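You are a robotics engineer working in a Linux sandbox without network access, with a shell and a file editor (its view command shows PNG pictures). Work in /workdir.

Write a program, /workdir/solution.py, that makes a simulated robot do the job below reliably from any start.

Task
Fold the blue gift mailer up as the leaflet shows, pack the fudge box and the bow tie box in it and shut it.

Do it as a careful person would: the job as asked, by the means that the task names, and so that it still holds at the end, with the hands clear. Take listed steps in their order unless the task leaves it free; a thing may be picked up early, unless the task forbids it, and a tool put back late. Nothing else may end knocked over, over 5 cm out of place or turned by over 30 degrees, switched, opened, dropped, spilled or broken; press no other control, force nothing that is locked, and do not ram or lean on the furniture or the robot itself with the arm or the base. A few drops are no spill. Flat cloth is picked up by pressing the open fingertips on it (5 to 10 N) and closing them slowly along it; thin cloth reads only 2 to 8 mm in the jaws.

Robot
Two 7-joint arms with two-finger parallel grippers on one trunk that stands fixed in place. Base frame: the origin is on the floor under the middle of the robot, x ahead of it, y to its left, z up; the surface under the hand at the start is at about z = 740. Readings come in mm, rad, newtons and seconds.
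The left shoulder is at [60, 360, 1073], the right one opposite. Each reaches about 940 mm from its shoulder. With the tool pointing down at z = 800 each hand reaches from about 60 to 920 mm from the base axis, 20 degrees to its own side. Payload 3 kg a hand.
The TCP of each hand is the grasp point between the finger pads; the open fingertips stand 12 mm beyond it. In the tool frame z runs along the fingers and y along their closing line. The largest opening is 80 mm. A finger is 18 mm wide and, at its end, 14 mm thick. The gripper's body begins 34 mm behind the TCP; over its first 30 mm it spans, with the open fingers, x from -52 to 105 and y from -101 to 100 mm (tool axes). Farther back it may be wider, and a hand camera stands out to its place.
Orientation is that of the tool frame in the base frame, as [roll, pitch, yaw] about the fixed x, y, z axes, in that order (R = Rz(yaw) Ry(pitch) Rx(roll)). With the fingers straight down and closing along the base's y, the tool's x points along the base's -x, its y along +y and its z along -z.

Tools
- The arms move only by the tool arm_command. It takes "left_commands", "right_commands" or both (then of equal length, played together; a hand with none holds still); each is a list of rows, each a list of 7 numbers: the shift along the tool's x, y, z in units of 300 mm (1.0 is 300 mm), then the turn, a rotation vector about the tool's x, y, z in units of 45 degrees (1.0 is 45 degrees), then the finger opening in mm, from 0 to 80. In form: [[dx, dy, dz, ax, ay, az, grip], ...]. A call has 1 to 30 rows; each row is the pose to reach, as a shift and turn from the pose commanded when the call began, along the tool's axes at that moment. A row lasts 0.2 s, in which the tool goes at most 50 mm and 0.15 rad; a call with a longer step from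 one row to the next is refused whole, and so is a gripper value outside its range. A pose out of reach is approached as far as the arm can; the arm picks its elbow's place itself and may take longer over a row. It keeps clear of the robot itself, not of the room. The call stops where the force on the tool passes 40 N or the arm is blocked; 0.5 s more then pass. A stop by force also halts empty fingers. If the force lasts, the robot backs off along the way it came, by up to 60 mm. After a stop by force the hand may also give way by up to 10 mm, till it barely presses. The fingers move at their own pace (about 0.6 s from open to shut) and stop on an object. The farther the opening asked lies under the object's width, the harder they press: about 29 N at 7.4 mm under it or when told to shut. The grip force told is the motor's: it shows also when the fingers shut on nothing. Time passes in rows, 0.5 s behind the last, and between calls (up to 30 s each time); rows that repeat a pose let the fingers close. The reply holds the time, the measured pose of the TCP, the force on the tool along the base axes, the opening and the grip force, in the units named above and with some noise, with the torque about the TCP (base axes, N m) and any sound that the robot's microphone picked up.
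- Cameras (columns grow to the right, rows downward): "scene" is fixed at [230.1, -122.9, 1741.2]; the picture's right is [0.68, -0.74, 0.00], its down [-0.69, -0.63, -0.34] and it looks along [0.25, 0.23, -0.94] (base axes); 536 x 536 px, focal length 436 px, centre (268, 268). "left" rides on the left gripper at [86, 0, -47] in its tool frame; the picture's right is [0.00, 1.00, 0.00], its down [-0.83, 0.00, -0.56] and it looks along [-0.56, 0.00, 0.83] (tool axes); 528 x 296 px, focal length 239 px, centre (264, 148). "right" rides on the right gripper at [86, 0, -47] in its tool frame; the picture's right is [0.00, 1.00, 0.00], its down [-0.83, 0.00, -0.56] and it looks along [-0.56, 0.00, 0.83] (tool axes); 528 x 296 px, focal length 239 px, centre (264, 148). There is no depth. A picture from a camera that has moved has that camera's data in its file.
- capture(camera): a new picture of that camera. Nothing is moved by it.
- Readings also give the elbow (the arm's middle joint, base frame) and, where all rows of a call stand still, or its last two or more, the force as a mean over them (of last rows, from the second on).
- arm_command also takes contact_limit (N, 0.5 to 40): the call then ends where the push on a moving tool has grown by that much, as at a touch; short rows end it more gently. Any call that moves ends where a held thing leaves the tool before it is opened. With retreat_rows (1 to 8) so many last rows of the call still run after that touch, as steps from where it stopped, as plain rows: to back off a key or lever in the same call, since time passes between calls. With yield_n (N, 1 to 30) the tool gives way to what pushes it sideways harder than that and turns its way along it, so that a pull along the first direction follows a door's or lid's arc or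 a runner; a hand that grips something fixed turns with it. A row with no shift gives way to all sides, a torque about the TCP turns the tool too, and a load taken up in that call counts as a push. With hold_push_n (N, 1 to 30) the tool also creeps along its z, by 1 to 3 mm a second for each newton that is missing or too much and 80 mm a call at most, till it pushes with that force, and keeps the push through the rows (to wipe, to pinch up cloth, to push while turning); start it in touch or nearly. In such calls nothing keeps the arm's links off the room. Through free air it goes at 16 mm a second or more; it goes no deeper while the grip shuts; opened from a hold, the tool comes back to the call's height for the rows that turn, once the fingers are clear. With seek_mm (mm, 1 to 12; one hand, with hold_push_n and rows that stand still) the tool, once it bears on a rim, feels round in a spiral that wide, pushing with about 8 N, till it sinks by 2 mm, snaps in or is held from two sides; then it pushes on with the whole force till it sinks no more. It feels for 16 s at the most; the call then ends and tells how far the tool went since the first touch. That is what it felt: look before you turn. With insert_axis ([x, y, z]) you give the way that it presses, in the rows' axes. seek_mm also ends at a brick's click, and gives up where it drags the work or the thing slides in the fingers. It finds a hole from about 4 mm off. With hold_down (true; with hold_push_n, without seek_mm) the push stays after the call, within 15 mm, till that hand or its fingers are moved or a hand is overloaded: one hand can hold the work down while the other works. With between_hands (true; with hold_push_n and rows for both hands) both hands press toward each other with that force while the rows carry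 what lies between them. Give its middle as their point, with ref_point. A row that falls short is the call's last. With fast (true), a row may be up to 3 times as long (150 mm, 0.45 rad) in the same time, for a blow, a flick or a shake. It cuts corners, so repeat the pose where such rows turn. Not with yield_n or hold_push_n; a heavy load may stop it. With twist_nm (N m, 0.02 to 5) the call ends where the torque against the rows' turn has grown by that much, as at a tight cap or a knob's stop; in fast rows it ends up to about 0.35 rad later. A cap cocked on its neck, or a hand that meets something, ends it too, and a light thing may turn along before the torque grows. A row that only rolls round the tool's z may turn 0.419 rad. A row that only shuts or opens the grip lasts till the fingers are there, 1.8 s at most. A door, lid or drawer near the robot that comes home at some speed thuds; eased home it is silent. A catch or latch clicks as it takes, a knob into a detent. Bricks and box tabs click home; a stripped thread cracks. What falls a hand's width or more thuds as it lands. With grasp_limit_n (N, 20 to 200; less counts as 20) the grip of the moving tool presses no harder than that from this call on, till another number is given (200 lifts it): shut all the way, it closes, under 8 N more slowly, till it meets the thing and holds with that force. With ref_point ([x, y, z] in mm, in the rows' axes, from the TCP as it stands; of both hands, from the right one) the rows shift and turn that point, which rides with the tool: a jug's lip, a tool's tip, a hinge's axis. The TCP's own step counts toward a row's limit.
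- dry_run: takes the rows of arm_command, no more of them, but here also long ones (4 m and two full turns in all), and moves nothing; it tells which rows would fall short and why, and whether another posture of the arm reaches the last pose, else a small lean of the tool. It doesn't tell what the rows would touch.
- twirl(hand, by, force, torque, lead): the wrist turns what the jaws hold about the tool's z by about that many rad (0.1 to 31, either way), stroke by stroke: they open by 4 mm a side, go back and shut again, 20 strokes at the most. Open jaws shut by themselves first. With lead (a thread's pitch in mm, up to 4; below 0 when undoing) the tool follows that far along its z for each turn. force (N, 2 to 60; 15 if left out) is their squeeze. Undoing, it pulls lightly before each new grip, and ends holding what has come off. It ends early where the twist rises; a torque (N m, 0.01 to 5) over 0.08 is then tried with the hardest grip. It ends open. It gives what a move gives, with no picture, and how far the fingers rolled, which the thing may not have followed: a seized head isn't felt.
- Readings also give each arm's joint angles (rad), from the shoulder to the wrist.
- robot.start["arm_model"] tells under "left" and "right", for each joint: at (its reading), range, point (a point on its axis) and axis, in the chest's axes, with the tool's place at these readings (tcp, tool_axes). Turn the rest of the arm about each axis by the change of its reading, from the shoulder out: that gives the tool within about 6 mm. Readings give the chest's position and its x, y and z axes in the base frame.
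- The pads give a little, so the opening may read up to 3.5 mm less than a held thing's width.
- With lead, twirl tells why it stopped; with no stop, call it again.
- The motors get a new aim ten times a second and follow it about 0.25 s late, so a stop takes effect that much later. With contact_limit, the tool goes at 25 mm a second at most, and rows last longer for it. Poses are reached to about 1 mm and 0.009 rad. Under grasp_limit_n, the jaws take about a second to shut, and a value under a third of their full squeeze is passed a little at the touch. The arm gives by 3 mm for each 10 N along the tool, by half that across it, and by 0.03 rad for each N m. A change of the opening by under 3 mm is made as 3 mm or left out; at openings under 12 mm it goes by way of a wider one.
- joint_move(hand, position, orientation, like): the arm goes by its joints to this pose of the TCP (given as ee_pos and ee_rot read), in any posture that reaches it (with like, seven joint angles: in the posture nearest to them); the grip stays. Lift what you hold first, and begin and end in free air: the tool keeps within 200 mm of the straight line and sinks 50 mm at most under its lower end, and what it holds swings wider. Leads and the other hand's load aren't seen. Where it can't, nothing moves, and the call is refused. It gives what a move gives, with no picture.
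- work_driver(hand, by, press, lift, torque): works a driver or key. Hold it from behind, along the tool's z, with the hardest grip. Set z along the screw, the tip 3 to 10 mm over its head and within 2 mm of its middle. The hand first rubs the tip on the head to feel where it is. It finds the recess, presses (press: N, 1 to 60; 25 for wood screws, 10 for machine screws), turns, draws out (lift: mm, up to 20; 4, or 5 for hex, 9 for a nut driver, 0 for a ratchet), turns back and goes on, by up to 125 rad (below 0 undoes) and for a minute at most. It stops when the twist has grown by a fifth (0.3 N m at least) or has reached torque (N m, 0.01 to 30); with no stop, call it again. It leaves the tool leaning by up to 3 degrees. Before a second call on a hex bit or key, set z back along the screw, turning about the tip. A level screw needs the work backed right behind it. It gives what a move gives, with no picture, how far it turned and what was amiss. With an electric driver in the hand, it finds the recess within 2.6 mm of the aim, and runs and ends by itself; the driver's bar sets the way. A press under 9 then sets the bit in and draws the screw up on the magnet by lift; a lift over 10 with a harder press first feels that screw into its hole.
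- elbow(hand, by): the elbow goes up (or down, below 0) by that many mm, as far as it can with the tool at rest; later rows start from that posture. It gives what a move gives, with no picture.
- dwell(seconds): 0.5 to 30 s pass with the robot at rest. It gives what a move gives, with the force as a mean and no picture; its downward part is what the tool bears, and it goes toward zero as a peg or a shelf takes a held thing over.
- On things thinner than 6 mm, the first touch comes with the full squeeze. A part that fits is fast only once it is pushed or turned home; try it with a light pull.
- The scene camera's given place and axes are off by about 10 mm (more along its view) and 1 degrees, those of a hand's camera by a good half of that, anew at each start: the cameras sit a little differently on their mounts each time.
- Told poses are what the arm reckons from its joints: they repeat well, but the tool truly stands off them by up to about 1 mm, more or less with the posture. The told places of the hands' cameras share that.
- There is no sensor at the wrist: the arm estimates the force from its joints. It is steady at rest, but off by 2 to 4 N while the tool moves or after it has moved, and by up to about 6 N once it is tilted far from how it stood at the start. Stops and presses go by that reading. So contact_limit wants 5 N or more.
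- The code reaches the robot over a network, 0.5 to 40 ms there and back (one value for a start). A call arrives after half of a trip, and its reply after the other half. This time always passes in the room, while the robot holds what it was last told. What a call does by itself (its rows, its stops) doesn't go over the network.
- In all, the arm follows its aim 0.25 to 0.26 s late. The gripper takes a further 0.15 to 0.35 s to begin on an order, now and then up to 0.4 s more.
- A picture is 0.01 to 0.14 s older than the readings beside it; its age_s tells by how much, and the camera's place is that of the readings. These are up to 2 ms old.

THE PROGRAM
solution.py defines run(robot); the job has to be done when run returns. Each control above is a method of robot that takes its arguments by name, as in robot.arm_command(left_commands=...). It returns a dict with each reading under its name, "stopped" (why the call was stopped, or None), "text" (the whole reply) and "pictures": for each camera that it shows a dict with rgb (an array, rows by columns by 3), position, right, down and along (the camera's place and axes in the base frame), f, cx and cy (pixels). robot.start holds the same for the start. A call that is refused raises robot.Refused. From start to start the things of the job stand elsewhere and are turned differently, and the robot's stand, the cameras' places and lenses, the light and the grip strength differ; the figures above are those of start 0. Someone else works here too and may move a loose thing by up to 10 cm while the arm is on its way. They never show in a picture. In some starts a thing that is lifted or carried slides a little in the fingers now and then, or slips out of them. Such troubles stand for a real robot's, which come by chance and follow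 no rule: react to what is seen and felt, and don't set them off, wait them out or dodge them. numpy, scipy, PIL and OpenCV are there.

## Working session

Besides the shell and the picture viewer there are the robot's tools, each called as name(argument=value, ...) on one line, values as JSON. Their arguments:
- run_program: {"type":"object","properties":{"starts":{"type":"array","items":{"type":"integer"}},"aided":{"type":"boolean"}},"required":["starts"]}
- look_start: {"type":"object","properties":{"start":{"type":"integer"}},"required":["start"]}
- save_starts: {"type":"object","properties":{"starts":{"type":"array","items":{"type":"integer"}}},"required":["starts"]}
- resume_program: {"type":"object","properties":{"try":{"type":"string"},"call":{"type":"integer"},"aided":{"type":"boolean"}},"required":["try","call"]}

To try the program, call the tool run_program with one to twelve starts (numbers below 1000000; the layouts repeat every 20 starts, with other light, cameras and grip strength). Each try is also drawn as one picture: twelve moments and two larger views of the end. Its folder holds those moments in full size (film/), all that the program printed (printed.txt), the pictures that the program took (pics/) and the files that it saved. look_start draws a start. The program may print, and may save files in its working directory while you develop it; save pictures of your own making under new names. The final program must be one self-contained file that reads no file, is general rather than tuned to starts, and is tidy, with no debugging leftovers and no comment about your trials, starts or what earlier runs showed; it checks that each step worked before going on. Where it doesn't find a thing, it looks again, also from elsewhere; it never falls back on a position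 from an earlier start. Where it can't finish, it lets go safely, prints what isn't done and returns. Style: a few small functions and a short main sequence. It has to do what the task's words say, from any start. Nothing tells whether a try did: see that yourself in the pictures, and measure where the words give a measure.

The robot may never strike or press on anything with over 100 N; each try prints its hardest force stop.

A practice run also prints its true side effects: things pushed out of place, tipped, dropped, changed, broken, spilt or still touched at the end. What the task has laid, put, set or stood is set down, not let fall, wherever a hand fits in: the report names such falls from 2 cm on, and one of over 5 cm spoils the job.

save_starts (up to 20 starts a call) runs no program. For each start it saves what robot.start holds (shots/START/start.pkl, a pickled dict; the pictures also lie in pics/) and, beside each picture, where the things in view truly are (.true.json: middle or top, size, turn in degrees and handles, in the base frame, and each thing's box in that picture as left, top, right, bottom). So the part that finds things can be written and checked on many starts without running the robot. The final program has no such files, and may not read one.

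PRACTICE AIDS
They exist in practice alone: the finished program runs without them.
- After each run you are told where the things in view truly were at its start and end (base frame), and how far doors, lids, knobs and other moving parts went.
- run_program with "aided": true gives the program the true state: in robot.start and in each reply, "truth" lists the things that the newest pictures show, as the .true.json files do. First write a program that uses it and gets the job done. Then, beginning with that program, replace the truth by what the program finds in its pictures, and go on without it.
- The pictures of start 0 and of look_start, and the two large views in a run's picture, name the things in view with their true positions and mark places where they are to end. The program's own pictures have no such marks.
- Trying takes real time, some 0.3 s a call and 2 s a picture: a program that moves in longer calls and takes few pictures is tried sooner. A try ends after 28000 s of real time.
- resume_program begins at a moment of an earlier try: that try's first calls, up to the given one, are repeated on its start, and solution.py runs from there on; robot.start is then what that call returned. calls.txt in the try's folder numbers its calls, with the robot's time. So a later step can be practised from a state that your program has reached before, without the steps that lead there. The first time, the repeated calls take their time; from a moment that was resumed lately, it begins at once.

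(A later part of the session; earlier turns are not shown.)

```bash
cd /workdir && cat final/c.py final/d.py
```

```text
# ---------------------------------------------------------------- pictures

COLOURS = {'blue': (0.40, 0.46), 'mat': (0.25, -0.07), 'wood': (-0.25, -0.33),
           'white': (0.02, 0.03), 'red': (-0.8, 0.0)}       # log G/R and log B/G
MOUNT_ERROR = {'scene': (10, 10, 20, 1, 1, 1), 'left': (6, 6, 10, 0.6, 0.6, 0.6),
               'right': (6, 6, 10, 0.6, 0.6, 0.6)}


def sort_colours(rgb):
    """A mask for each known colour, with the camera's colour cast taken out."""
    chroma = np.log((rgb[..., 1:] + 3) / (rgb[..., :2] + 3))
    known = np.float32(list(COLOURS.values()))
    for _ in range(3):
        nearest = np.square(chroma[..., None, :] - known).sum(-1).argmin(-1)
        masks = {name: nearest == i for i, name in enumerate(COLOURS)}
        casts = [np.median(chroma[masks[name]], 0) - COLOURS[name]
                 for name in ('blue', 'mat', 'wood') if masks[name].sum() > 2000]
        chroma -= np.mean(casts, 0) if casts else 0
    masks['white'] &= morph(masks['blue'], cv2.MORPH_DILATE, 5) == 0        # blue and wood blur to grey
    return masks


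def morph(mask, kind, size):
    return cv2.morphologyEx(np.uint8(mask), kind, cv2.getStructuringElement(cv2.MORPH_ELLIPSE, (size, size)))


class View:
    """A picture, sorted by colour, with the outline of the blue card against the table."""

    def __init__(self, camera, picture):
        self.camera, self.picture = camera, picture
        self.rgb = cv2.GaussianBlur(np.float32(picture['rgb']), (0, 0), 0.7)
        self.masks = sort_colours(self.rgb)
        self.table = self.masks['mat'] | self.masks['wood']
        self.outline, self.outward = self.find_outline()

    def find_outline(self):
        blue = morph(morph(self.masks['blue'], cv2.MORPH_CLOSE, 5), cv2.MORPH_OPEN, 3)
        contours = cv2.findContours(blue, cv2.RETR_EXTERNAL, cv2.CHAIN_APPROX_NONE)[0]
        points = np.vstack([np.zeros((0, 2), int)] + [c[::2, 0] for c in contours if len(c) > 40])
        slope = np.dstack(np.gradient(cv2.GaussianBlur(np.float32(blue), (0, 0), 2))[::-1])
        outward = -slope[points[:, 1], points[:, 0]]
        outward /= np.linalg.norm(outward, axis=1, keepdims=True) + 1e-9
        lines = points[:, None] + outward[:, None] * np.arange(-2.75, 5, 0.5)[:, None]
        keep = self.at(self.table, lines[:, -4:]).all(1) & self.at(self.masks['blue'], lines[:, :3]).all(1)
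        light = cv2.GaussianBlur(np.float32(self.picture['rgb']) ** 2.2, (0, 0), 0.7)
        green, blue = (map_coordinates(light[..., i], lines[keep].T[::-1], order=1).T for i in (1, 2))
        excess = blue - green * (blue[:, -4:].sum(1) / (green[:, -4:].sum(1) + 1))[:, None]
        share = np.clip(excess[:, 3:-4] / np.maximum(excess[:, 1:3].mean(1), 1)[:, None], 0, 1)
        return points[keep] + outward[keep] * (share.sum(1) / 2 - 1.5)[:, None], outward[keep]

    @staticmethod
    def at(image, pixels):
        """The image's values at those pixels, and zero outside it."""
        u, v = np.moveaxis(np.rint(pixels).astype(int) + 1, -1, 0)
        return np.pad(image, 1)[v.clip(0, image.shape[0] + 1), u.clip(0, image.shape[1] + 1)]

    def stand(self, mount):
        """The camera's place and axes, corrected for how it sits on its mount."""
        axes = np.transpose([self.picture[key] for key in ('right', 'down', 'along')])
        return self.picture['position'] + axes @ mount[:3], axes @ turn(mount[3:], 1)

    def project(self, points, mount):
        position, axes = self.stand(mount)
        rays = (points - position) @ axes
        centre = self.picture['cx'] - 0.5, self.picture['cy'] - 0.5
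        return self.picture['f'] * rays[..., :2] / np.maximum(rays[..., 2:], 20) + centre

    def match(self, faces, mount):
        """For each outline point: the ends of the model's nearest outer edge, and how far off it is."""
        corners = self.project(np.vstack(faces), mount)
        rings = np.split(np.arange(len(corners)), np.cumsum([len(face) for face in faces])[:-1])
        rings = [ring if cv2.contourArea(np.float32(corners[ring]), True) > 0 else ring[::-1] for ring in rings]
        covered = np.zeros(self.table.shape, np.uint8)
        for ring in rings:
            cv2.fillPoly(covered, [np.int32(corners[ring] * 16)], 1, shift=4)
        ends = np.vstack([np.c_[ring, np.roll(ring, -1)] for ring in rings]).repeat(40, 0)
        a, b = corners[ends.T]
        spots = a + (b - a) * np.resize(np.linspace(0.01, 0.99, 40), len(a))[:, None]
        normals = edge_normals(a, b)
        outer = self.at(covered, spots + 2 * normals) == 0
        tree = cKDTree(np.c_[spots, 5 * normals][outer])
        distance, index = tree.query(np.c_[self.outline, 5 * self.outward])
        return ends[outer][index], distance

    def offsets(self, faces, mount, ends):
        a, b = self.project(np.vstack(faces), mount)[ends.T]
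        return ((self.outline - a) * edge_normals(a, b)).sum(1)


def edge_normals(a, b):
    along = (b - a) / (np.linalg.norm(b - a, axis=1, keepdims=True) + 1e-9)
    return np.c_[along[:, 1], -along[:, 0]]


def fit_mailer(views, guess, slack, mounts, calibrate=False):
    """Fit the mailer's place and hinges, and if asked the cameras' mounts, to the outlines.

    slack tells how far hinges may be from the guess. Gives the mailer, the mounts and the
    share of the outlines that the fit leaves unexplained.
    """
    start = np.r_[guess.place, list(guess.angles.values()), np.concatenate([mounts[c] for c in MOUNT_ERROR])]
    spread = np.r_[40, 40, 15, [slack.get(name, 0) for name in PANELS],
                   calibrate * np.concatenate(list(MOUNT_ERROR.values()))]
    basis = np.diag(spread)[spread > 0]

    def unpack(state):
        place, angles, rest = np.split(start + state @ basis, [3, 3 + len(PANELS)])
        return Mailer(place, dict(zip(PANELS, angles))), dict(zip(MOUNT_ERROR, rest.reshape(-1, 6)))

    def offsets(state, matches):
        mailer, mounts = unpack(state)
        faces = mailer.faces()
        return np.concatenate([view.offsets(faces, mounts[view.camera], ends)
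                               for view, (ends, _) in zip(views, matches)])

    state = np.zeros(len(basis))
    for reach in (20, 15, 10, 8, 6, 4, 3, 2, 1.5, 1, 1, 1):
        mailer, mounts = unpack(state)
        matches = [view.match(mailer.faces(), mounts[view.camera]) for view in views]
        distance = np.concatenate([far for _, far in matches])
        now = offsets(state, matches)
        slope = np.array([(offsets(state + 1e-3 * step, matches) - now) / 1e-3 for step in np.eye(len(state))])
        weight = (distance < 4 + 2.5 * reach) / (reach ** 2 + now ** 2) / 3
        state -= np.linalg.solve(slope * weight @ slope.T + np.eye(len(state)), slope * weight @ now + state)
    unexplained = (distance > 6.5) | (np.abs(now) > 2.5)
    return (*unpack(state), unexplained.mean() if len(now) > 60 else 1.0)


def search_mailer(views, angles, mounts):
    """The place on a coarse grid at which the mailer covers the most blue and the least table."""
    grid = np.mgrid[280:760:14, -320:320:14, 0:1].reshape(3, -1).T
    best = []
    for yaw in range(-96, 97, 8):
        points = Mailer((0, 0, yaw), angles).samples() + grid[:, None]
        score = sum(view.at(np.int8(view.masks['blue']) - view.table,
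                            view.project(points, mounts[view.camera])).sum(1) for view in views)
        best.append((score.max(), *grid[score.argmax(), :2], yaw))
    return Mailer(max(best)[1:], angles)


Box = namedtuple('Box', 'name length width height colour')
FUDGE = Box('fudge box', 110, 45, 18, 'white')
BOW_TIE = Box('bow tie box', 100, 50, 18, 'red')
PLAN = np.mgrid[150:820:2.5, -680:680:2.5, 0:1][..., 0].transpose(1, 2, 0)


def patches(view, mount, colour, height):
    """The borders of the patches of one colour, laid on a level plane."""
    plan = view.at(view.masks[colour], view.project(PLAN + (TABLE + height) * Z, mount))
    plan = morph(morph(plan, cv2.MORPH_CLOSE, 7), cv2.MORPH_OPEN, 5)
    contours = cv2.findContours(plan, cv2.RETR_EXTERNAL, cv2.CHAIN_APPROX_SIMPLE)[0]
    return [np.float32(PLAN[c[:, 0, 1], c[:, 0, 0], :2]) for c in contours]


def spot_box(views, mounts, box):
    """The frame, x along its length, of a box that stands free, or None."""
    ring = np.clip([(*cs(a), 1) for a in range(0, 360, 10)], -0.7, 0.7) / 0.7
    ring *= (box.length / 2 + 18, box.width / 2 + 22, box.height)
    found = []
    for view in views:
        for border in patches(view, mounts[view.camera], box.colour, 0.75 * box.height):
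            centre, size, yaw = cv2.minAreaRect(border)
            spot = Frame(*centre, yaw + 90 * (size[0] < size[1]))
            miss = abs(max(size) - box.length) + max(abs(min(size) - box.width) - 10, 0)
            around = view.project(spot.world(ring), mounts[view.camera])
            free, same = (view.at(mask, around).mean()
                          for mask in (view.table | view.masks['blue'], view.masks[box.colour]))
            if miss < 22 and free > 0.8 and same < 0.1:
                found.append((miss + 12 * (view.camera == 'scene'), *spot.place))
    return Frame(*min(found)[1:]) if found else None


# ---------------------------------------------------------------- looking

class Job:
    """The arms, the cameras and what is known of the mailer."""

    def __init__(self, robot):
        self.robot, self.arms = robot, Arms(robot)
        self.mounts = {camera: np.zeros(6) for camera in MOUNT_ERROR}
        self.views, self.mailer, self.bench = [], None, None

    def capture(self, *cameras):
        self.views = [View(camera, self.robot.capture(camera=camera)['pictures'][camera]) for camera in cameras]
        return self.views

    def overlook(self, centre, hands, spin=50):
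        """Aim the hands' cameras at a place from above."""
        spot, x = Frame(*centre[:2]), np.interp(spin, (0, 50, 100), (-100, -70, 20))
        self.arms.move({hand: [spot.pose((x, 150 * SIDE[hand], 255), tool(-spin * SIDE[hand]), 80)]
                        for hand in hands}, hold=1)
        self.arms.sync(*hands)

    def survey(self):
        """Find the flat blank and calibrate the cameras on it from several sides."""
        self.views = [View(*item) for item in self.robot.start['pictures'].items()]
        for _ in range(4):
            centre = search_mailer(self.views, {}, self.mounts).samples().mean(0)
            views = []
            for spin in (0, 100, 50):
                self.overlook(centre, HANDS, spin)
                views += self.capture(*HANDS)
            self.views = views[-2:] + self.capture('scene')
            guess = search_mailer(self.views, {}, self.mounts)
            mailer, mounts, misfit = fit_mailer(views + self.views[-1:], guess, {}, self.mounts, calibrate=True)
            if misfit < 0.08:
                self.mailer, self.mounts = mailer, mounts
                return
        raise Stuck('the flat mailer is not to be seen')

    def locate(self, folds):
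        """Fit the mailer to the newest pictures, with and without the folds just tried."""
        slack = {**{name: 3 if abs(angle) > 3 else 0.5 for name, angle in self.mailer.angles.items()},
                 **dict.fromkeys(folds, 12)}
        guesses = [Mailer(self.mailer.place, {**self.mailer.angles, **folds})] + [self.mailer] * bool(folds)
        fits = [fit_mailer(self.views, guess, slack, self.mounts) for guess in guesses]
        if min(fit[2] for fit in fits) > 0.15:
            fits += [fit_mailer(self.views, search_mailer(self.views, guess.angles, self.mounts), slack, self.mounts)
                     for guess in guesses]
        mailer, _, misfit = min(fits, key=lambda fit: fit[2])
        if misfit < 0.3:
            self.mailer = mailer
        return misfit < 0.3

    def look(self, hands=HANDS, folds=None):
        """See anew how the mailer lies, from other sides too if need be."""
        for spin in (50, 90, 20):
            self.overlook(self.mailer.samples().mean(0), hands, spin)
            self.capture('scene', *hands)
            if self.locate(folds or {}):
                return self.mailer
        raise Stuck('the mailer is not to be seen as it should be')

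    def find(self, box):
        """Where a box stands: in the newest pictures, or else from further out on either side."""
        lookouts = [(hand, self.bench.world((x, y * SIDE[hand], 0))) for x, y in ((0, 380), (80, 220))
                    for hand in HANDS]
        while (spot := spot_box(self.views, self.mounts, box)) is None:
            if not lookouts:
                raise Stuck(f'the {box.name} is not to be seen')
            hand, place = lookouts.pop(0)
            self.arms.go(hand, [Frame(*place[:2]).pose((-80, 0, 270), tool(), 80)], hold=1)
            self.capture('scene', hand)
        return spot

    def stage(self, hand, R=tool(), swivel=55, x=-20):
        """Take a hand beside the mailer and turn it there for what comes next."""
        self.arms.posture(hand, self.bench.pose((x, 290 * SIDE[hand], 210), R, self.arms.aim[hand].grip), swivel)

    def release(self, hand, opening=0):
        self.arms.let_go(hand, opening)
        self.stage(hand)


# ---------------------------------------------------------------- holding

def pin(job, hand, point, R, grip, force, edge=9, above=105):
    """Press the mailer down at a point, with an edge of the fingertips."""
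    def at(height):
        return job.mailer.pose(point + height * Z, R, grip, (edge, 0, 0))

    job.arms.go(hand, [at(above)], speed=35)
    job.arms.bend_wrist(hand)
    job.arms.approach(hand, [at(11)])
    zero = job.arms.load(hand)
    job.arms.go(hand, [at(-3)], speed=3.5)
    job.arms.bear(hand, force, zero)


def pin_from_left(job, x, y, grip, force):
    R = tool(-90, lean_y=23)
    job.stage('left', R, 65, x / 2)
    pin(job, 'left', (x, y, 3), R, grip, force)


def pin_rim(job, hand):
    """Hold the tray down by the top of a side wall, clear of the lid's way."""
    s = SIDE[hand]
    R = tool(90 * s, lean_y=75 * s)
    job.stage(hand, R, 0)
    job.arms.go(hand, [job.mailer.pose((-8, 150 * s, 105), R, 44)], speed=30)
    pin(job, hand, (-8, 90.8 * s, 66), R, 44, 14, edge=-9, above=14)


def pinch(job, hand):
    if not 1.5 < job.arms.grip(hand, 0) < 6:
        raise Stuck('the fingers did not close on the card')


def hold_card(job, hand, way, force):
    """Come down over the edge of an upright panel, pinch it and press it down."""
    job.arms.go(hand, way[:-1])
    job.arms.approach(hand, way[-1:], speed=20)
    pinch(job, hand)
    job.arms.bear(hand, force, job.arms.load(hand), step=3)


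def hold_front(job, hand, angle, y=40, lean=28):
    s, (cos, sin) = SIDE[hand], cs(angle)
    R = turn(Y, angle - 90) @ tool(-90 * s, lean_y=lean * s)
    job.stage(hand, R, 55 + lean / 2)
    hold_card(job, hand, [job.mailer.pose((-FLOOR_X - 43 * cos, y * s, HALF_CARD + 43 * sin), R, 50, (0, 0, back))
                          for back in (100, 0)], 9)


def hold_flap(job, hand, angle):
    s, (cos, sin) = SIDE[hand], cs(angle)
    R = tool(-90 * s, lean_y=25 * s)
    job.stage(hand, R, 55, 60)
    way = [job.mailer.pose((FLOOR_X + 207 * cos, 35 * s, HALF_CARD + 207 * sin), turn(Y, 90 - angle) @ R, 60,
                           (0, 0, back)) for back in (58, 0)]
    hold_card(job, hand, [job.mailer.pose((70, 190 * s, 290), R, 60)] + way, 10)


def drop_flap(job, hand):
    job.arms.let_go(hand, 50, back=58)
    job.arms.go(hand, [job.mailer.pose((70, 200 * SIDE[hand], 290), tool(-90 * SIDE[hand]), 50)])
    job.stage(hand)


# ---------------------------------------------------------------- making room

def choose_bench(job):
    """The place to fold at: square to the robot and near it, or turned to the right arm if far off."""
    mat = [border for view in job.views for border in patches(view, job.mounts[view.camera], 'mat', 0)
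           if cv2.contourArea(border) > 1500]
    x = job.mailer.place[0]
    x = max(np.clip(x, 425, 450), min(border[:, 0].min() for border in mat) + 60 if mat else x)
    far = np.clip((x - 450) / 85, 0, 1.2)
    return Frame(x, -65 * far, -14 * far)


def way_to_bench(job):
    return [Mailer(place) for place in np.linspace(job.mailer.place, job.bench.place, 9)]


def lower(job, hand, pose):
    """Go down to a pose or until something is touched, and tell how far above it the hand is."""
    job.arms.send(job.arms.rows({hand: [pose]}, 5, 0.14), contact_limit=8)
    job.arms.sync(hand)
    return job.arms.aim[hand].p[2] - pose.p[2]


def pick_up(job, box, tips):
    """Take a box across its width, with the fingertips that high, and tell which hand has it."""
    spot = job.find(box)
    hand = 'left' if job.bench.local(spot.origin)[1] > 0 else 'right'

    def over(height):
        middle = -60 * SIDE[hand] - spot.place[2]
        return spot.pose((0, 0, height), tool(180 * round(middle / 180)), 80)

    for _ in range(4):
        job.arms.go(hand, [over(250), over(140)], hold=1)
        job.capture('scene', hand)
        spot = job.find(box)
        if np.linalg.norm(job.arms.aim[hand].p - over(140).p) < 25:
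            break
    else:
        raise Stuck(f'the {box.name} does not stay in one place')
    job.arms.approach(hand, [over(110), over(box.height + 10)])
    if lower(job, hand, over(tips)) > 4:
        raise Stuck(f'the fingers came down on the {box.name}')
    if abs(job.arms.grip(hand, box.width - 6) - box.width + 1) > 3.5:
        raise Stuck(f'the fingers did not close on the {box.name}')
    job.arms.shift(hand, 15 * Z, speed=8, carrying=True)
    return hand


def set_aside(job, box):
    """Move a box outward if it is in the way of the blank or of the hands."""
    spot = job.find(box)
    s = np.sign(job.bench.local(spot.origin)[1])
    swept = [s * corners[:, 1] + 15 for mailer in way_to_bench(job) for corners in mailer.faces()]
    worked = s * job.bench.world([(x, s * WORK_ROOM, 0) for x in (-100, 100)])[:, 1]
    limit = np.concatenate(swept + [worked]).max()
    if s * spot.origin[1] - np.abs(spot.R[1, :2]) @ (box.length, box.width) / 2 < limit:
        hand = pick_up(job, box, 5)
        park = Frame(job.bench.origin[0] + 20, s * (limit + box.width / 2 + 12))
        grip = job.arms.aim[hand].grip
        job.arms.go(hand, [park.pose((0, 0, 20), tool(), grip)], speed=20, carrying=True)
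        lower(job, hand, park.pose((0, 0, 5), tool(), grip))
        job.arms.grip(hand, 80)
        job.arms.shift(hand, 150 * Z)
        job.look()


def slide_blank(job):
    """Take the blank between the hands by its front ears and slide it to the bench."""
    def sides(frames, y, z):
        return {hand: [frame.pose((-80, y * s, z), tool(-90 * s, lean_y=-3 * s), 3, (-9, 0, 0)) for frame in frames]
                for hand, s in SIDE.items()}

    start = job.mailer
    job.arms.move(sides([start], 152, 130), hold=1)
    job.capture('scene', *HANDS)
    if not job.locate({}) or np.abs(job.mailer.place - start.place).max() > 5:
        raise Stuck('the mailer has moved')
    job.arms.move(sides([start], 152, 12), speed=25)
    job.arms.sync(*HANDS)
    job.arms.move(sides([start], 152, 0), speed=3)
    job.arms.move(sides([start], 137.3, 0), speed=2.5)
    job.arms.move(sides([start], 137.3, 3), speed=2)
    job.arms.move(sides(way_to_bench(job), 137.3, 3), speed=8, rate=0.04)
    job.arms.move(sides([job.bench], 137.3, 1), speed=2)
    job.arms.move(sides([job.bench], 150, 2), speed=3)
    job.arms.move(sides([job.bench], 155, 120))


def on_bench(job):
    return (np.abs(job.mailer.place - job.bench.place) < (12, 15, 3)).all()


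def make_room(job):
    for hand in HANDS:
        job.stage(hand)
    for box in (FUDGE, BOW_TIE):
        set_aside(job, box)
    if not on_bench(job):
        slide_blank(job)
```

```bash
cd /workdir && cat final/e.py final/f.py
```

```text
# ---------------------------------------------------------------- front and back walls

def pad_poses(mailer, hinge, outward, spin=0):
    """Poses of the open hand by its outer pad's distance from a hinge, its height and its lean."""
    def pose(reach, height, lean=15):
        R = turn(np.cross(Z, outward), lean) @ tool(spin)
        return mailer.finger((*hinge, 0) + reach * outward + height * Z, R, 80, outward)
    return pose


def on_face(radius, angle, lean=15):
    """Where the pad's end is when it lies on the outer face of a panel at that angle."""
    cos, sin = cs(angle)
    return radius * cos + HALF_CARD * sin, radius * sin + HALF_CARD * (1 - cos), lean


def under_edge(length, angle, depth, lean=15):
    """Where the pad's end is when a panel's edge rides that far up the leaning pad."""
    if angle > 90 - lean:
        return on_face(length - depth, angle, lean)
    (reach, height, _), (cos, sin) = on_face(length, angle), cs(lean)
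    return reach - depth * sin, max(height - depth * cos, 14 * sin + 2), lean


def on_wing(mailer, wing=68, lid=0, back=0, front=0, radius=24, grip=0):
    """The pose that pinches the right wing with the hinges at those angles."""
    cos, sin = cs(wing)
    pose = mailer.pose((186, -LID_Y - radius * cos, HALF_CARD + radius * sin), tool(0, 33, wing - 90), grip)
    for hinge_x, angle in ((FLOOR_X + WALL, lid), (FLOOR_X, back), (-FLOOR_X, front)):
        pose = mailer.swung(pose, hinge_x, -angle)
    return pose


def take_wing(job):
    """Lift the right wing off the table by friction on its edge, stand it up and pinch it."""
    arms, mailer = job.arms, job.mailer
    pad = pad_poses(mailer, (186, -LID_Y), -Y)
    job.stage('right', x=100)
    pin_from_left(job, 186, 70, 60, 22)
    arms.approach('right', [pad(WING + 8, 90, 3.5), pad(WING + 8, 12, 3.5)])
    arms.go('right', [pad(WING + 8, -2, 3.5)], speed=3)
    table = (arms.pose('right').p - pad(WING + 8, 1, 3.5).p)[2]
    edge = [pad((WING - 6.5) * cos, table + (WING - 2.9) * sin, 3.5) for cos, sin in map(cs, range(0, 46, 3))]
    arms.go('right', [pad(WING + 8, table, 3.5), edge[0]], speed=2)
    arms.go('right', edge[1:], speed=6, hold=8)
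    arms.go('right', edge[-3:-7:-2] + [pad(WING + 8, 24, 3.5)], speed=8)
    arms.go('right', [pad(WING + 6, 5)] + [pad(*under_edge(WING, a, 12)) for a in np.linspace(20, 68, 8)], speed=6)
    reach, height, _ = on_face(24, 68)
    arms.go('right', [mailer.finger((186, -LID_Y - reach, height), tool(0, 33, -22), grip, -Y)
                      for grip in (80, 60, 40, 25, 14, 6)] + [on_wing(mailer)], speed=8, rate=0.1)
    pinch(job, 'right')
    arms.let_go('left', back=140)


def crease_walls(job):
    """Crease both walls' hinges with the wing as a handle, so that their edges stand off the table."""
    arms, mailer = job.arms, job.mailer
    take_wing(job)
    pin(job, 'left', (-82, 35, 3), tool(0, -12), 76, 18)
    arms.go('right', [on_wing(mailer, front=a, back=min(0.45 * a, 7), lid=min(0.25 * a, 3))
                      for a in range(3, 40, 3)], speed=15, hold=10)
    arms.go('right', [on_wing(mailer, front=a) for a in (35, 30, 25, 20)], speed=20)
    arms.let_go('left', back=50)
    arms.go('right', [on_wing(mailer, front=a) for a in (12, 8, 4, 0)], speed=15)
    pin(job, 'left', (15, 40, 3), tool(), 76, 14, edge=0, above=57)
    arms.go('right', [on_wing(mailer, back=a, lid=min(0.4 * a, 6)) for a in range(4, 57, 4)], speed=12)
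    arms.go('right', [on_wing(mailer, a, 6, 56) for a in range(62, -7, -6)], speed=12, rate=0.1)
    arms.wait(3)
    arms.go('right', [on_wing(mailer, 5, back=a) for a in (50, 44, 38)], speed=20)
    arms.grip('right', 30)
    arms.go('right', [on_wing(mailer, 5, back=38, radius=75, grip=30)], speed=20)
    arms.shift('right', mailer.R @ (-30, -60, 100))
    job.stage('right', x=100)
    arms.let_go('left')


def raise_back(job):
    """Lift the flap's edge and swing the back wall far over, with the lid as its lever."""
    pin_from_left(job, 0, 178, 76, 16)
    arms, length = job.arms, WALL + LID + FLAP
    pad = pad_poses(job.look(['right']), (FLOOR_X, 10), X, 90)
    arms.approach('right', [pad(length - 10, 190), pad(length - 10, 80)])
    arms.go('right', [pad(*under_edge(length, a, 18)) for a in range(27, 76, 3)], speed=15)
    arms.go('right', [pad(*on_face(210, a, np.interp(a, (75, 120), (15, 0)))) for a in [*range(80, 145, 4), 147]],
            speed=20)
    arms.wait(SET_SECONDS)
    arms.shift('right', 170 * Z)
    job.release('left')


def raise_front(job):
    """Get the fingers' flanks under the front wall's edge and push it far over."""
    pin_from_left(job, 0, 178, 76, 16)
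    arms, mailer = job.arms, job.mailer

    def flank(reach, height, lean=15):
        return mailer.pose((-FLOOR_X - reach, 0, max(height, 6.7)), tool(0, -lean), 40, (-9, 0, 0))

    arms.go('right', [flank(WALL + 8, 150)])
    arms.bend_wrist('right')
    arms.approach('right', [flank(WALL + 8, 26)])
    arms.go('right', [flank(WALL + 4, 7)], speed=5)
    arms.go('right', [flank(*under_edge(WALL, a, 10)) for a in np.linspace(14, 75, 10)]
            + [flank(*on_face(52, a)) for a in range(90, 141, 10)], speed=7)
    arms.go('right', [flank(*on_face(52, 144))], speed=3)
    arms.wait(SET_SECONDS)
    arms.go('right', [flank(*on_face(52, a)) for a in (125, 100, 80)] + [flank(28, 55), flank(38, 130)], speed=25)
    job.release('left')


# ---------------------------------------------------------------- ears

def poker(job, hand):
    """Turn a hand to reach in from its side, and give the pose that puts its far finger at a point."""
    R = tool(90 * SIDE[hand], lean_y=60 * SIDE[hand])
    job.stage(hand, R, 0)
    return lambda x, y, z, grip=80: job.mailer.finger((x, y * SIDE[hand], z), R, grip, X, 6, 6)


def behind_tab(angle, radius):
    """The middle of a finger behind an ear or wing: how far inward of its panel, and out from its hinge."""
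    cos, sin = cs(angle)
    return radius * sin - 9.5 * cos, radius * cos + 9.5 * sin


def fold_ears(job, hand):
    """Push in the front ear and then the back ear on one side."""
    hold_front(job, OTHER[hand], 83)
    job.look([hand])
    arms, poke = job.arms, poker(job, hand)

    def ear(end, angle, radius, z, grip=80):
        (inward, out), (cos, sin) = behind_tab(angle, radius), cs(82.5)
        return poke(end * (FLOOR_X + (z * cos - inward) / sin), EAR_Y + out, z, grip)

    def back_ear(angle, grip=4):
        return ear(1, angle, np.interp(angle, (50, 120), (38, 28)), 26, grip)

    arms.approach(hand, [poke(-82, 185, 70), poke(-82, 128, 28)], speed=25)
    arms.go(hand, [ear(-1, a, np.interp(a, (60, 130), (38, 28)), 28) for a in [*range(0, 131, 10), 135]], speed=8)
    arms.wait(SET_SECONDS)
    arms.go(hand, [ear(-1, a, 30, 28) for a in (110, 80)]
            + [poke(-30, 165, 40), poke(88, 165, 40), poke(88, 128, 26)], speed=25)
    arms.go(hand, [back_ear(a, np.interp(a, (20, 90), (80, 34))) for a in range(0, 91, 10)]
            + [back_ear(100, grip) for grip in (26, 18, 10, 4)], speed=6, hold=2)
    arms.go(hand, [back_ear(a) for a in (110, 120, 130, 135)], speed=8)
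    arms.wait(SET_SECONDS)
    arms.go(hand, [back_ear(110), back_ear(80), poke(20, 170, 50, 4)], speed=30)
    job.stage(hand)
    job.release(OTHER[hand], 40)


def straighten_back(job):
    """Push the back wall, which folding its ears has leaned out, forward again by the flap."""
    hold_front(job, 'left', 81)
    mailer = job.look(['right'])

    def flank(angle, radius=210):
        reach, height, _ = on_face(radius, angle)
        return mailer.pose((FLOOR_X + reach, -40, height), tool(), 40, (9, 0, 0))

    start = min(mailer.angles['back'] - 8, 62)
    job.arms.approach('right', [mailer.pose((170, -170, 260), tool(), 40), flank(start, 250), flank(start)], 45)
    job.arms.go('right', [flank(a) for a in (66, 76, 86, 70)], speed=25)
    job.arms.go('right', [flank(68, 270)])
    job.release('left', 40)


# ---------------------------------------------------------------- side walls

def crease_sides(job):
    """Squeeze both side edges between the hands and lift them, so that they stand off the table."""
    pads = {hand: pad_poses(job.mailer, (0, (BLANK_Y - 60) * s), s * Y) for hand, s in SIDE.items()}

    def both(path, **pace):
        job.arms.move({hand: [pad(*spot, 3.5) for spot in path] for hand, pad in pads.items()}, **pace)

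    for hand in HANDS:
        job.stage(hand)
    both([(68, 70), (68, 10)], speed=25)
    job.arms.sync(*HANDS)
    both([(68, 0)], speed=4)
    both([(58, -0.5)], speed=2)
    both([(60 * cos + 1.2 * sin - 2, 60 * sin) for cos, sin in map(cs, range(3, 49, 3))], speed=4, hold=8)
    both([(68, 45), (68, 90)], speed=15)


def raise_side(job, hand):
    """Ramp a side's edge up until its three panels stand upright."""
    arms, pad = job.arms, pad_poses(job.mailer, (-12, FLOOR_Y * SIDE[hand]), SIDE[hand] * Y)
    arms.go(hand, [pad(145, 90, 28)])
    arms.approach(hand, [pad(138, 9, 28)], speed=15)
    arms.go(hand, [pad(*under_edge(124, a, np.interp(a, (7, 55), (10, 28)), np.interp(a, (45, 90), (28, 15))))
                   for a in [*range(7, 26, 3), *range(28, 71, 4), *range(75, 103, 5)]], speed=10)
    arms.wait(2)
    arms.go(hand, [pad(95, 100), pad(110, 150)])


ROLL_X = -18
CLAMP = 6.7                     # the opening that clamps a double wall
ROLL_WAY = np.array([(190, 85, 240, 56), (140, 112, 196, 62), (88, 118, 138, 48), (62, 104, 108, 40),
                     (54, 87, 96, 42), (54, 62, 95.5, 36), (62, 42, 95.5, 28),
                     (72, 33, 95.5, 26)])       # y and z of the inner finger, then of the outer


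def straddle(mailer, s, inner_y, inner_z, outer_y, outer_z):
    """The pose with one finger on the liner and the other behind the outer wall."""
    grip = np.sqrt((outer_y - inner_y) ** 2 + (inner_z - outer_z) ** 2 - 36) - 6
    lean = np.degrees(np.arctan2(inner_z - outer_z, outer_y - inner_y) - np.arctan2(6, grip + 6))
    return mailer.finger((ROLL_X, s * inner_y, inner_z), tool(lean_y=s * lean), min(grip, 80), -s * Y, 6, 6)


def roll_liner(job, hand, midway=None):
    """Curl the liner over the ears into the tray and clamp the double wall."""
    arms, mailer, s = job.arms, job.mailer, SIDE[hand]
    way = [straddle(mailer, s, *spot) for a, b in zip(ROLL_WAY, ROLL_WAY[1:]) for spot in np.linspace(a, b, 4)[1:]]
    arms.approach(hand, [straddle(mailer, s, *ROLL_WAY[0] + (0, up, 0, up)) for up in (65, 0)])
    arms.go(hand, way[:6], speed=15, rate=0.08)
    arms.go(hand, way[6:12], speed=8, rate=0.08)
    if midway:
        midway()
    for leg in (way[12:15], way[15:18], way[18:]):
        arms.go(hand, leg, speed=8, rate=0.08)
    arms.go(hand, [mailer.pose((ROLL_X, 88.5 * s, 28), tool(), 15)], speed=3, hold=2)
    clamp_wall(job, hand)


def clamp_wall(job, hand):
    """Shut the fingers on the double wall; rolling them outward lifts tabs that drag on the floor."""
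    def clamp(lean):
        return job.mailer.pose((ROLL_X, EAR_Y * SIDE[hand], 25), tool(lean_y=lean * SIDE[hand]), CLAMP)

    job.arms.go(hand, [clamp(0)], speed=3, hold=3)
    for _ in range(3):
        if job.arms.pose(hand).grip > 11.5:
            job.arms.go(hand, [clamp(12), clamp(0)], rate=0.03, hold=1)


def press_home(job, hand):
    """Bear on the rim till both tabs click: clamping brings them over their slots, easing lets them sink."""
    arms, before = job.arms, job.arms.clicks
    for _ in range(5):
        arms.push(hand, 26, CLAMP, [0] * 6 + [1, 2, 3, 2, 1, 0, -1, -2, -3, -2, -1, 0, 0])
        arms.push(hand, 26, CLAMP + 3.5, [0] * 8)
        if arms.clicks - before >= 2:
            break
    if arms.clicks == before:
        raise Stuck('the tabs did not click')
    arms.push(hand, 24, 20, [0] * 8)
    job.release(hand)
    job.release(OTHER[hand], 40)


def swing_held(job, hand, hinge_x, angle):
    """Swing the wall that a hand holds about its hinge."""
    start = job.arms.aim[hand]
    job.arms.go(hand, [job.mailer.swung(start, hinge_x, a) for a in np.linspace(0, angle, 7)[1:]], speed=12)


def fold_first_side(job):
    """The ears only fit under the rim with both walls upright, so the left hand rights each in turn."""
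    back = job.mailer.angles['back'] + 0.7 * job.mailer.angles['lid']
    hold_flap(job, 'left', back)
    job.look(['right'])
    job.stage('right')
    raise_side(job, 'right')
    roll_liner(job, 'right', lambda: swing_held(job, 'left', FLOOR_X, back - 93))
    drop_flap(job, 'left')
    hold_front(job, 'left', 81)
    swing_held(job, 'left', -FLOOR_X, 7.5)
    press_home(job, 'right')


def fold_second_side(job):
    hold_front(job, 'right', 88)
    job.look(['left'])
    job.stage('left')
    raise_side(job, 'left')
    roll_liner(job, 'left')
    press_home(job, 'left')


# ---------------------------------------------------------------- wings and flap

LID_HINGE = np.array([57.0, 0.0, 64.4])


def toward(angle):
    """The direction that leans that far from upright toward the front."""
    cos, sin = cs(angle)
    return np.array([-sin, 0.0, cos])


def on_lid(lid, radius):
    return LID_HINGE + radius * toward(lid) + HALF_CARD * toward(lid - 90)


def fold_wing(job, hand):
    hold_front(job, OTHER[hand], 88.5, y=24, lean=8)
    job.look([hand])
    arms, poke = job.arms, poker(job, hand)

    def wing(angle):
        inward, out = behind_tab(angle, np.interp(angle, (50, 120), (40, 30)))
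        return poke(59 - inward, LID_Y + out, 116)

    arms.approach(hand, [poke(78, 175, 125), poke(78, 122, 116)])
    arms.go(hand, [wing(a) for a in range(0, 141, 10)], speed=8)
    arms.wait(SET_SECONDS)
    arms.go(hand, [wing(110), wing(80), poke(25, 175, 125)], speed=30)
    job.stage(hand)
    job.release(OTHER[hand], 40)


def fold_flap(job):
    """Pinch the flap and fold it while bending the lid back, out of the way for packing."""
    pin_rim(job, 'left')
    arms, mailer = job.arms, job.look(['right'])

    def flap(lid, fold, radius=19, grip=0):
        point = LID_HINGE - 22 * Y + LID * toward(lid) + radius * toward(lid + fold)
        return mailer.pose(point, tool(90, -lid - fold), grip)

    arms.go('right', [flap(-1, 0, 85, 50)])
    arms.approach('right', [flap(-1, 0, grip=50)], speed=20)
    pinch(job, 'right')
    arms.go('right', [flap(*angles) for angles in ((-8, 0), (-16, 0), (-24, 5), (-30, 15), (-36, 30), (-45, 45),
                                                  (-55, 60), (-65, 75), (-75, 90), (-95, 110), (-114, 117))],
            speed=8, rate=0.06)
    arms.wait(SET_SECONDS)
    arms.grip('right', 30)
    arms.go('right', [flap(-90, 95, 40, 60), flap(-68, 72, 85, 60)], speed=20)
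    arms.shift('right', 50 * Z)
    job.release('left')


# ---------------------------------------------------------------- packing and shutting

def pack(job, box, level):
    """Lay a box lengthwise in the tray, as low as the palm can go over the walls."""
    for hand in HANDS:
        job.stage(hand)
    tips = max(12 - level, 5)
    hand = pick_up(job, box, tips)
    arms, s = job.arms, SIDE[hand]
    R, grip = tool(-90 * s, -4), arms.aim[hand].grip
    depth = max(level + tips + 2, 27)
    arms.go(hand, [job.mailer.pose((PACK_X, 220 * s, 30), tool(-90 * s), grip)], speed=20, rate=0.1, carrying=True)
    arms.go(hand, [job.mailer.pose((PACK_X, y * s, 95), R, grip) for y in (170, 0)], speed=18, carrying=True)
    if lower(job, hand, job.mailer.pose((PACK_X, 0, depth), R, grip)) > 20:
        raise Stuck(f'the {box.name} does not go into the tray')
    arms.grip(hand, box.width + 6)
    arms.shift(hand, 40 * Z, speed=10)
    arms.shift(hand, 170 * Z)


def packed(job, box, level):
    """Whether the box's top shows inside the tray."""
    inside = job.mailer.world(np.mgrid[-50:51:5, -80:81:5, 0:1].reshape(3, -1).T + (level + box.height) * Z)
    seen = [view.at(view.masks[box.colour], view.project(inside, job.mounts[view.camera])) for view in job.views]
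    return sorted(25 * spots.sum() for spots in seen)[-2] > 0.25 * box.length * box.width


def lower_lid(job):
    """Push the lid forward from behind until its wings are well inside."""
    pin_rim(job, 'left')
    arms, mailer = job.arms, job.look(['right'])

    def behind(lid, off=(0, 0, 0)):
        lean = np.interp(lid, (0, 60), (20, 0))
        point = on_lid(lid, 94) if lid > -lean else on_lid(lid, LID) - 15 * toward(-lean)
        return mailer.pose(point - 10 * Y + off, tool(0, lean), 50, (9, 0, 0))

    start = mailer.angles['lid']
    arms.approach('right', [behind(start, (20, -120, 130)), behind(start, (40, 0, 100)), behind(start, (24, 0, 0))])
    arms.go('right', [behind(a) for a in np.linspace(start, 78, 16)], speed=10)
    arms.wait(3)
    arms.go('right', [behind(a) for a in (60, 45, 30)] + [behind(30, (0, 0, 70))], speed=25)
    job.release('left')


def shut_lid(job):
    """Cup the lid's front edge to tuck the flap in behind the front wall, then press the lid home."""
    pin_rim(job, 'left')
    arms, mailer = job.arms, job.look(['right'])

    def cup(lid, fold, up=0, grip=48):
        front = LID_HINGE + LID * toward(lid) + 30 * toward(lid + fold) + HALF_CARD * toward(lid + fold - 90)
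        depth = (on_lid(lid, 0) - front) @ toward(lid - 90)
        lean = lid - np.degrees(np.arccos(depth / grip))
        return mailer.finger(front - 18 * Y + up * Z, tool(90, -lean), grip, -X)

    lid, fold = min(mailer.angles['lid'], 48), mailer.angles['flap']
    arms.approach('right', [cup(lid, fold, 50), cup(lid, fold, 6)])
    arms.go('right', [cup(*angles) for angles in ((50, 80), (52, 100), (54, 117), (61, 116), (68, 111))],
            speed=5, rate=0.05)
    arms.go('right', [mailer.finger(on_lid(lid, 72) - 18 * Y, tool(90, -lean), 60, X)
                      for lid, lean in ((74, 10), (82, 2), (87, -4), (91.5, -4))], speed=4, rate=0.05)
    arms.wait(SET_SECONDS)
    arms.shift('right', 120 * Z, speed=20)
    job.release('left')


# ---------------------------------------------------------------- the job

Step = namedtuple('Step', 'name action args folds tolerance check', defaults=((), {}, 14, None))


def side_folds(side):
    folds = {f'{side} {part}': 89 for part in ('wall', 'rim', 'liner', 'front ear', 'back ear')}
    return {**folds, 'front': 88, 'back': 88}


STEPS = [
    Step('lay the blank straight', make_room, check=on_bench),
    Step('crease the front and back walls', crease_walls, (), {'front': 18, 'back': 28, 'right wing': 16}, 10),
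    Step('fold the back wall up', raise_back, (), {'back': 76}),
    Step('fold the front wall up', raise_front, (), {'front': 81}),
    Step('fold the right ears in', fold_ears, ('right',), {'right front ear': 80, 'right back ear': 75, 'back': 66}),
    Step('fold the left ears in', fold_ears, ('left',), {'left front ear': 80, 'left back ear': 75, 'back': 65}),
    Step('crease the sides', crease_sides, (), {'left liner': 13, 'right liner': 13}, 6),
    Step('straighten the back wall', straighten_back, (), {'back': 77}, 6),
    Step('fold and lock the right side', fold_first_side, (), side_folds('right')),
    Step('fold and lock the left side', fold_second_side, (), side_folds('left')),
    Step('fold the left wing', fold_wing, ('left',), {'left wing': 85}),
    Step('fold the right wing', fold_wing, ('right',), {'right wing': 85}),
    Step('fold the flap', fold_flap, (), {'lid': -68, 'flap': 64}),
    Step('pack the fudge box', pack, (FUDGE, 3), check=packed),
    Step('pack the bow tie box', pack, (BOW_TIE, 3 + FUDGE.height), check=packed),
    Step('lower the lid', lower_lid, (), {'lid': 39}),
    Step('shut the lid', shut_lid, (), {'lid': 90, 'flap': 89}),
]


def worked(job, step):
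    if step.check:
        return step.check(job, *step.args)
    return all(abs(job.mailer.angles[name] - angle) < step.tolerance for name, angle in step.folds.items())


def clear_hands(job):
    """Let go of whatever the hands hold and take them up, as far as that can be done."""
    for hand in reversed(HANDS):
        try:
            job.arms.sync(hand)
            job.arms.let_go(hand, min(job.arms.pose(hand).grip + 15, 80))
            if job.bench:
                job.stage(hand)
        except (Stuck, job.robot.Refused) as why:
            print(f'The {hand} hand is hindered: {why}')


def carry_out(job, step):
    """Do a step and look at the result, up to four times."""
    for _ in range(4):
        try:
            step.action(job, *step.args)
        except (Stuck, job.robot.Refused) as why:
            print(f'Trouble while trying to {step.name}: {why}')
            clear_hands(job)
        job.look(folds=step.folds)
        if worked(job, step):
            return
    raise Stuck(f'could not {step.name}')


def run(robot):
    job, steps = Job(robot), list(STEPS)
    try:
        job.survey()
        job.bench = choose_bench(job)
        while steps:
            carry_out(job, steps[0])
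            steps.pop(0)
        print('The mailer is folded, packed and shut.')
    except (Stuck, robot.Refused) as why:
        clear_hands(job)
        print(f'Stopped: {why}. Not done: ' + ', '.join(step.name for step in steps) + '.')
```

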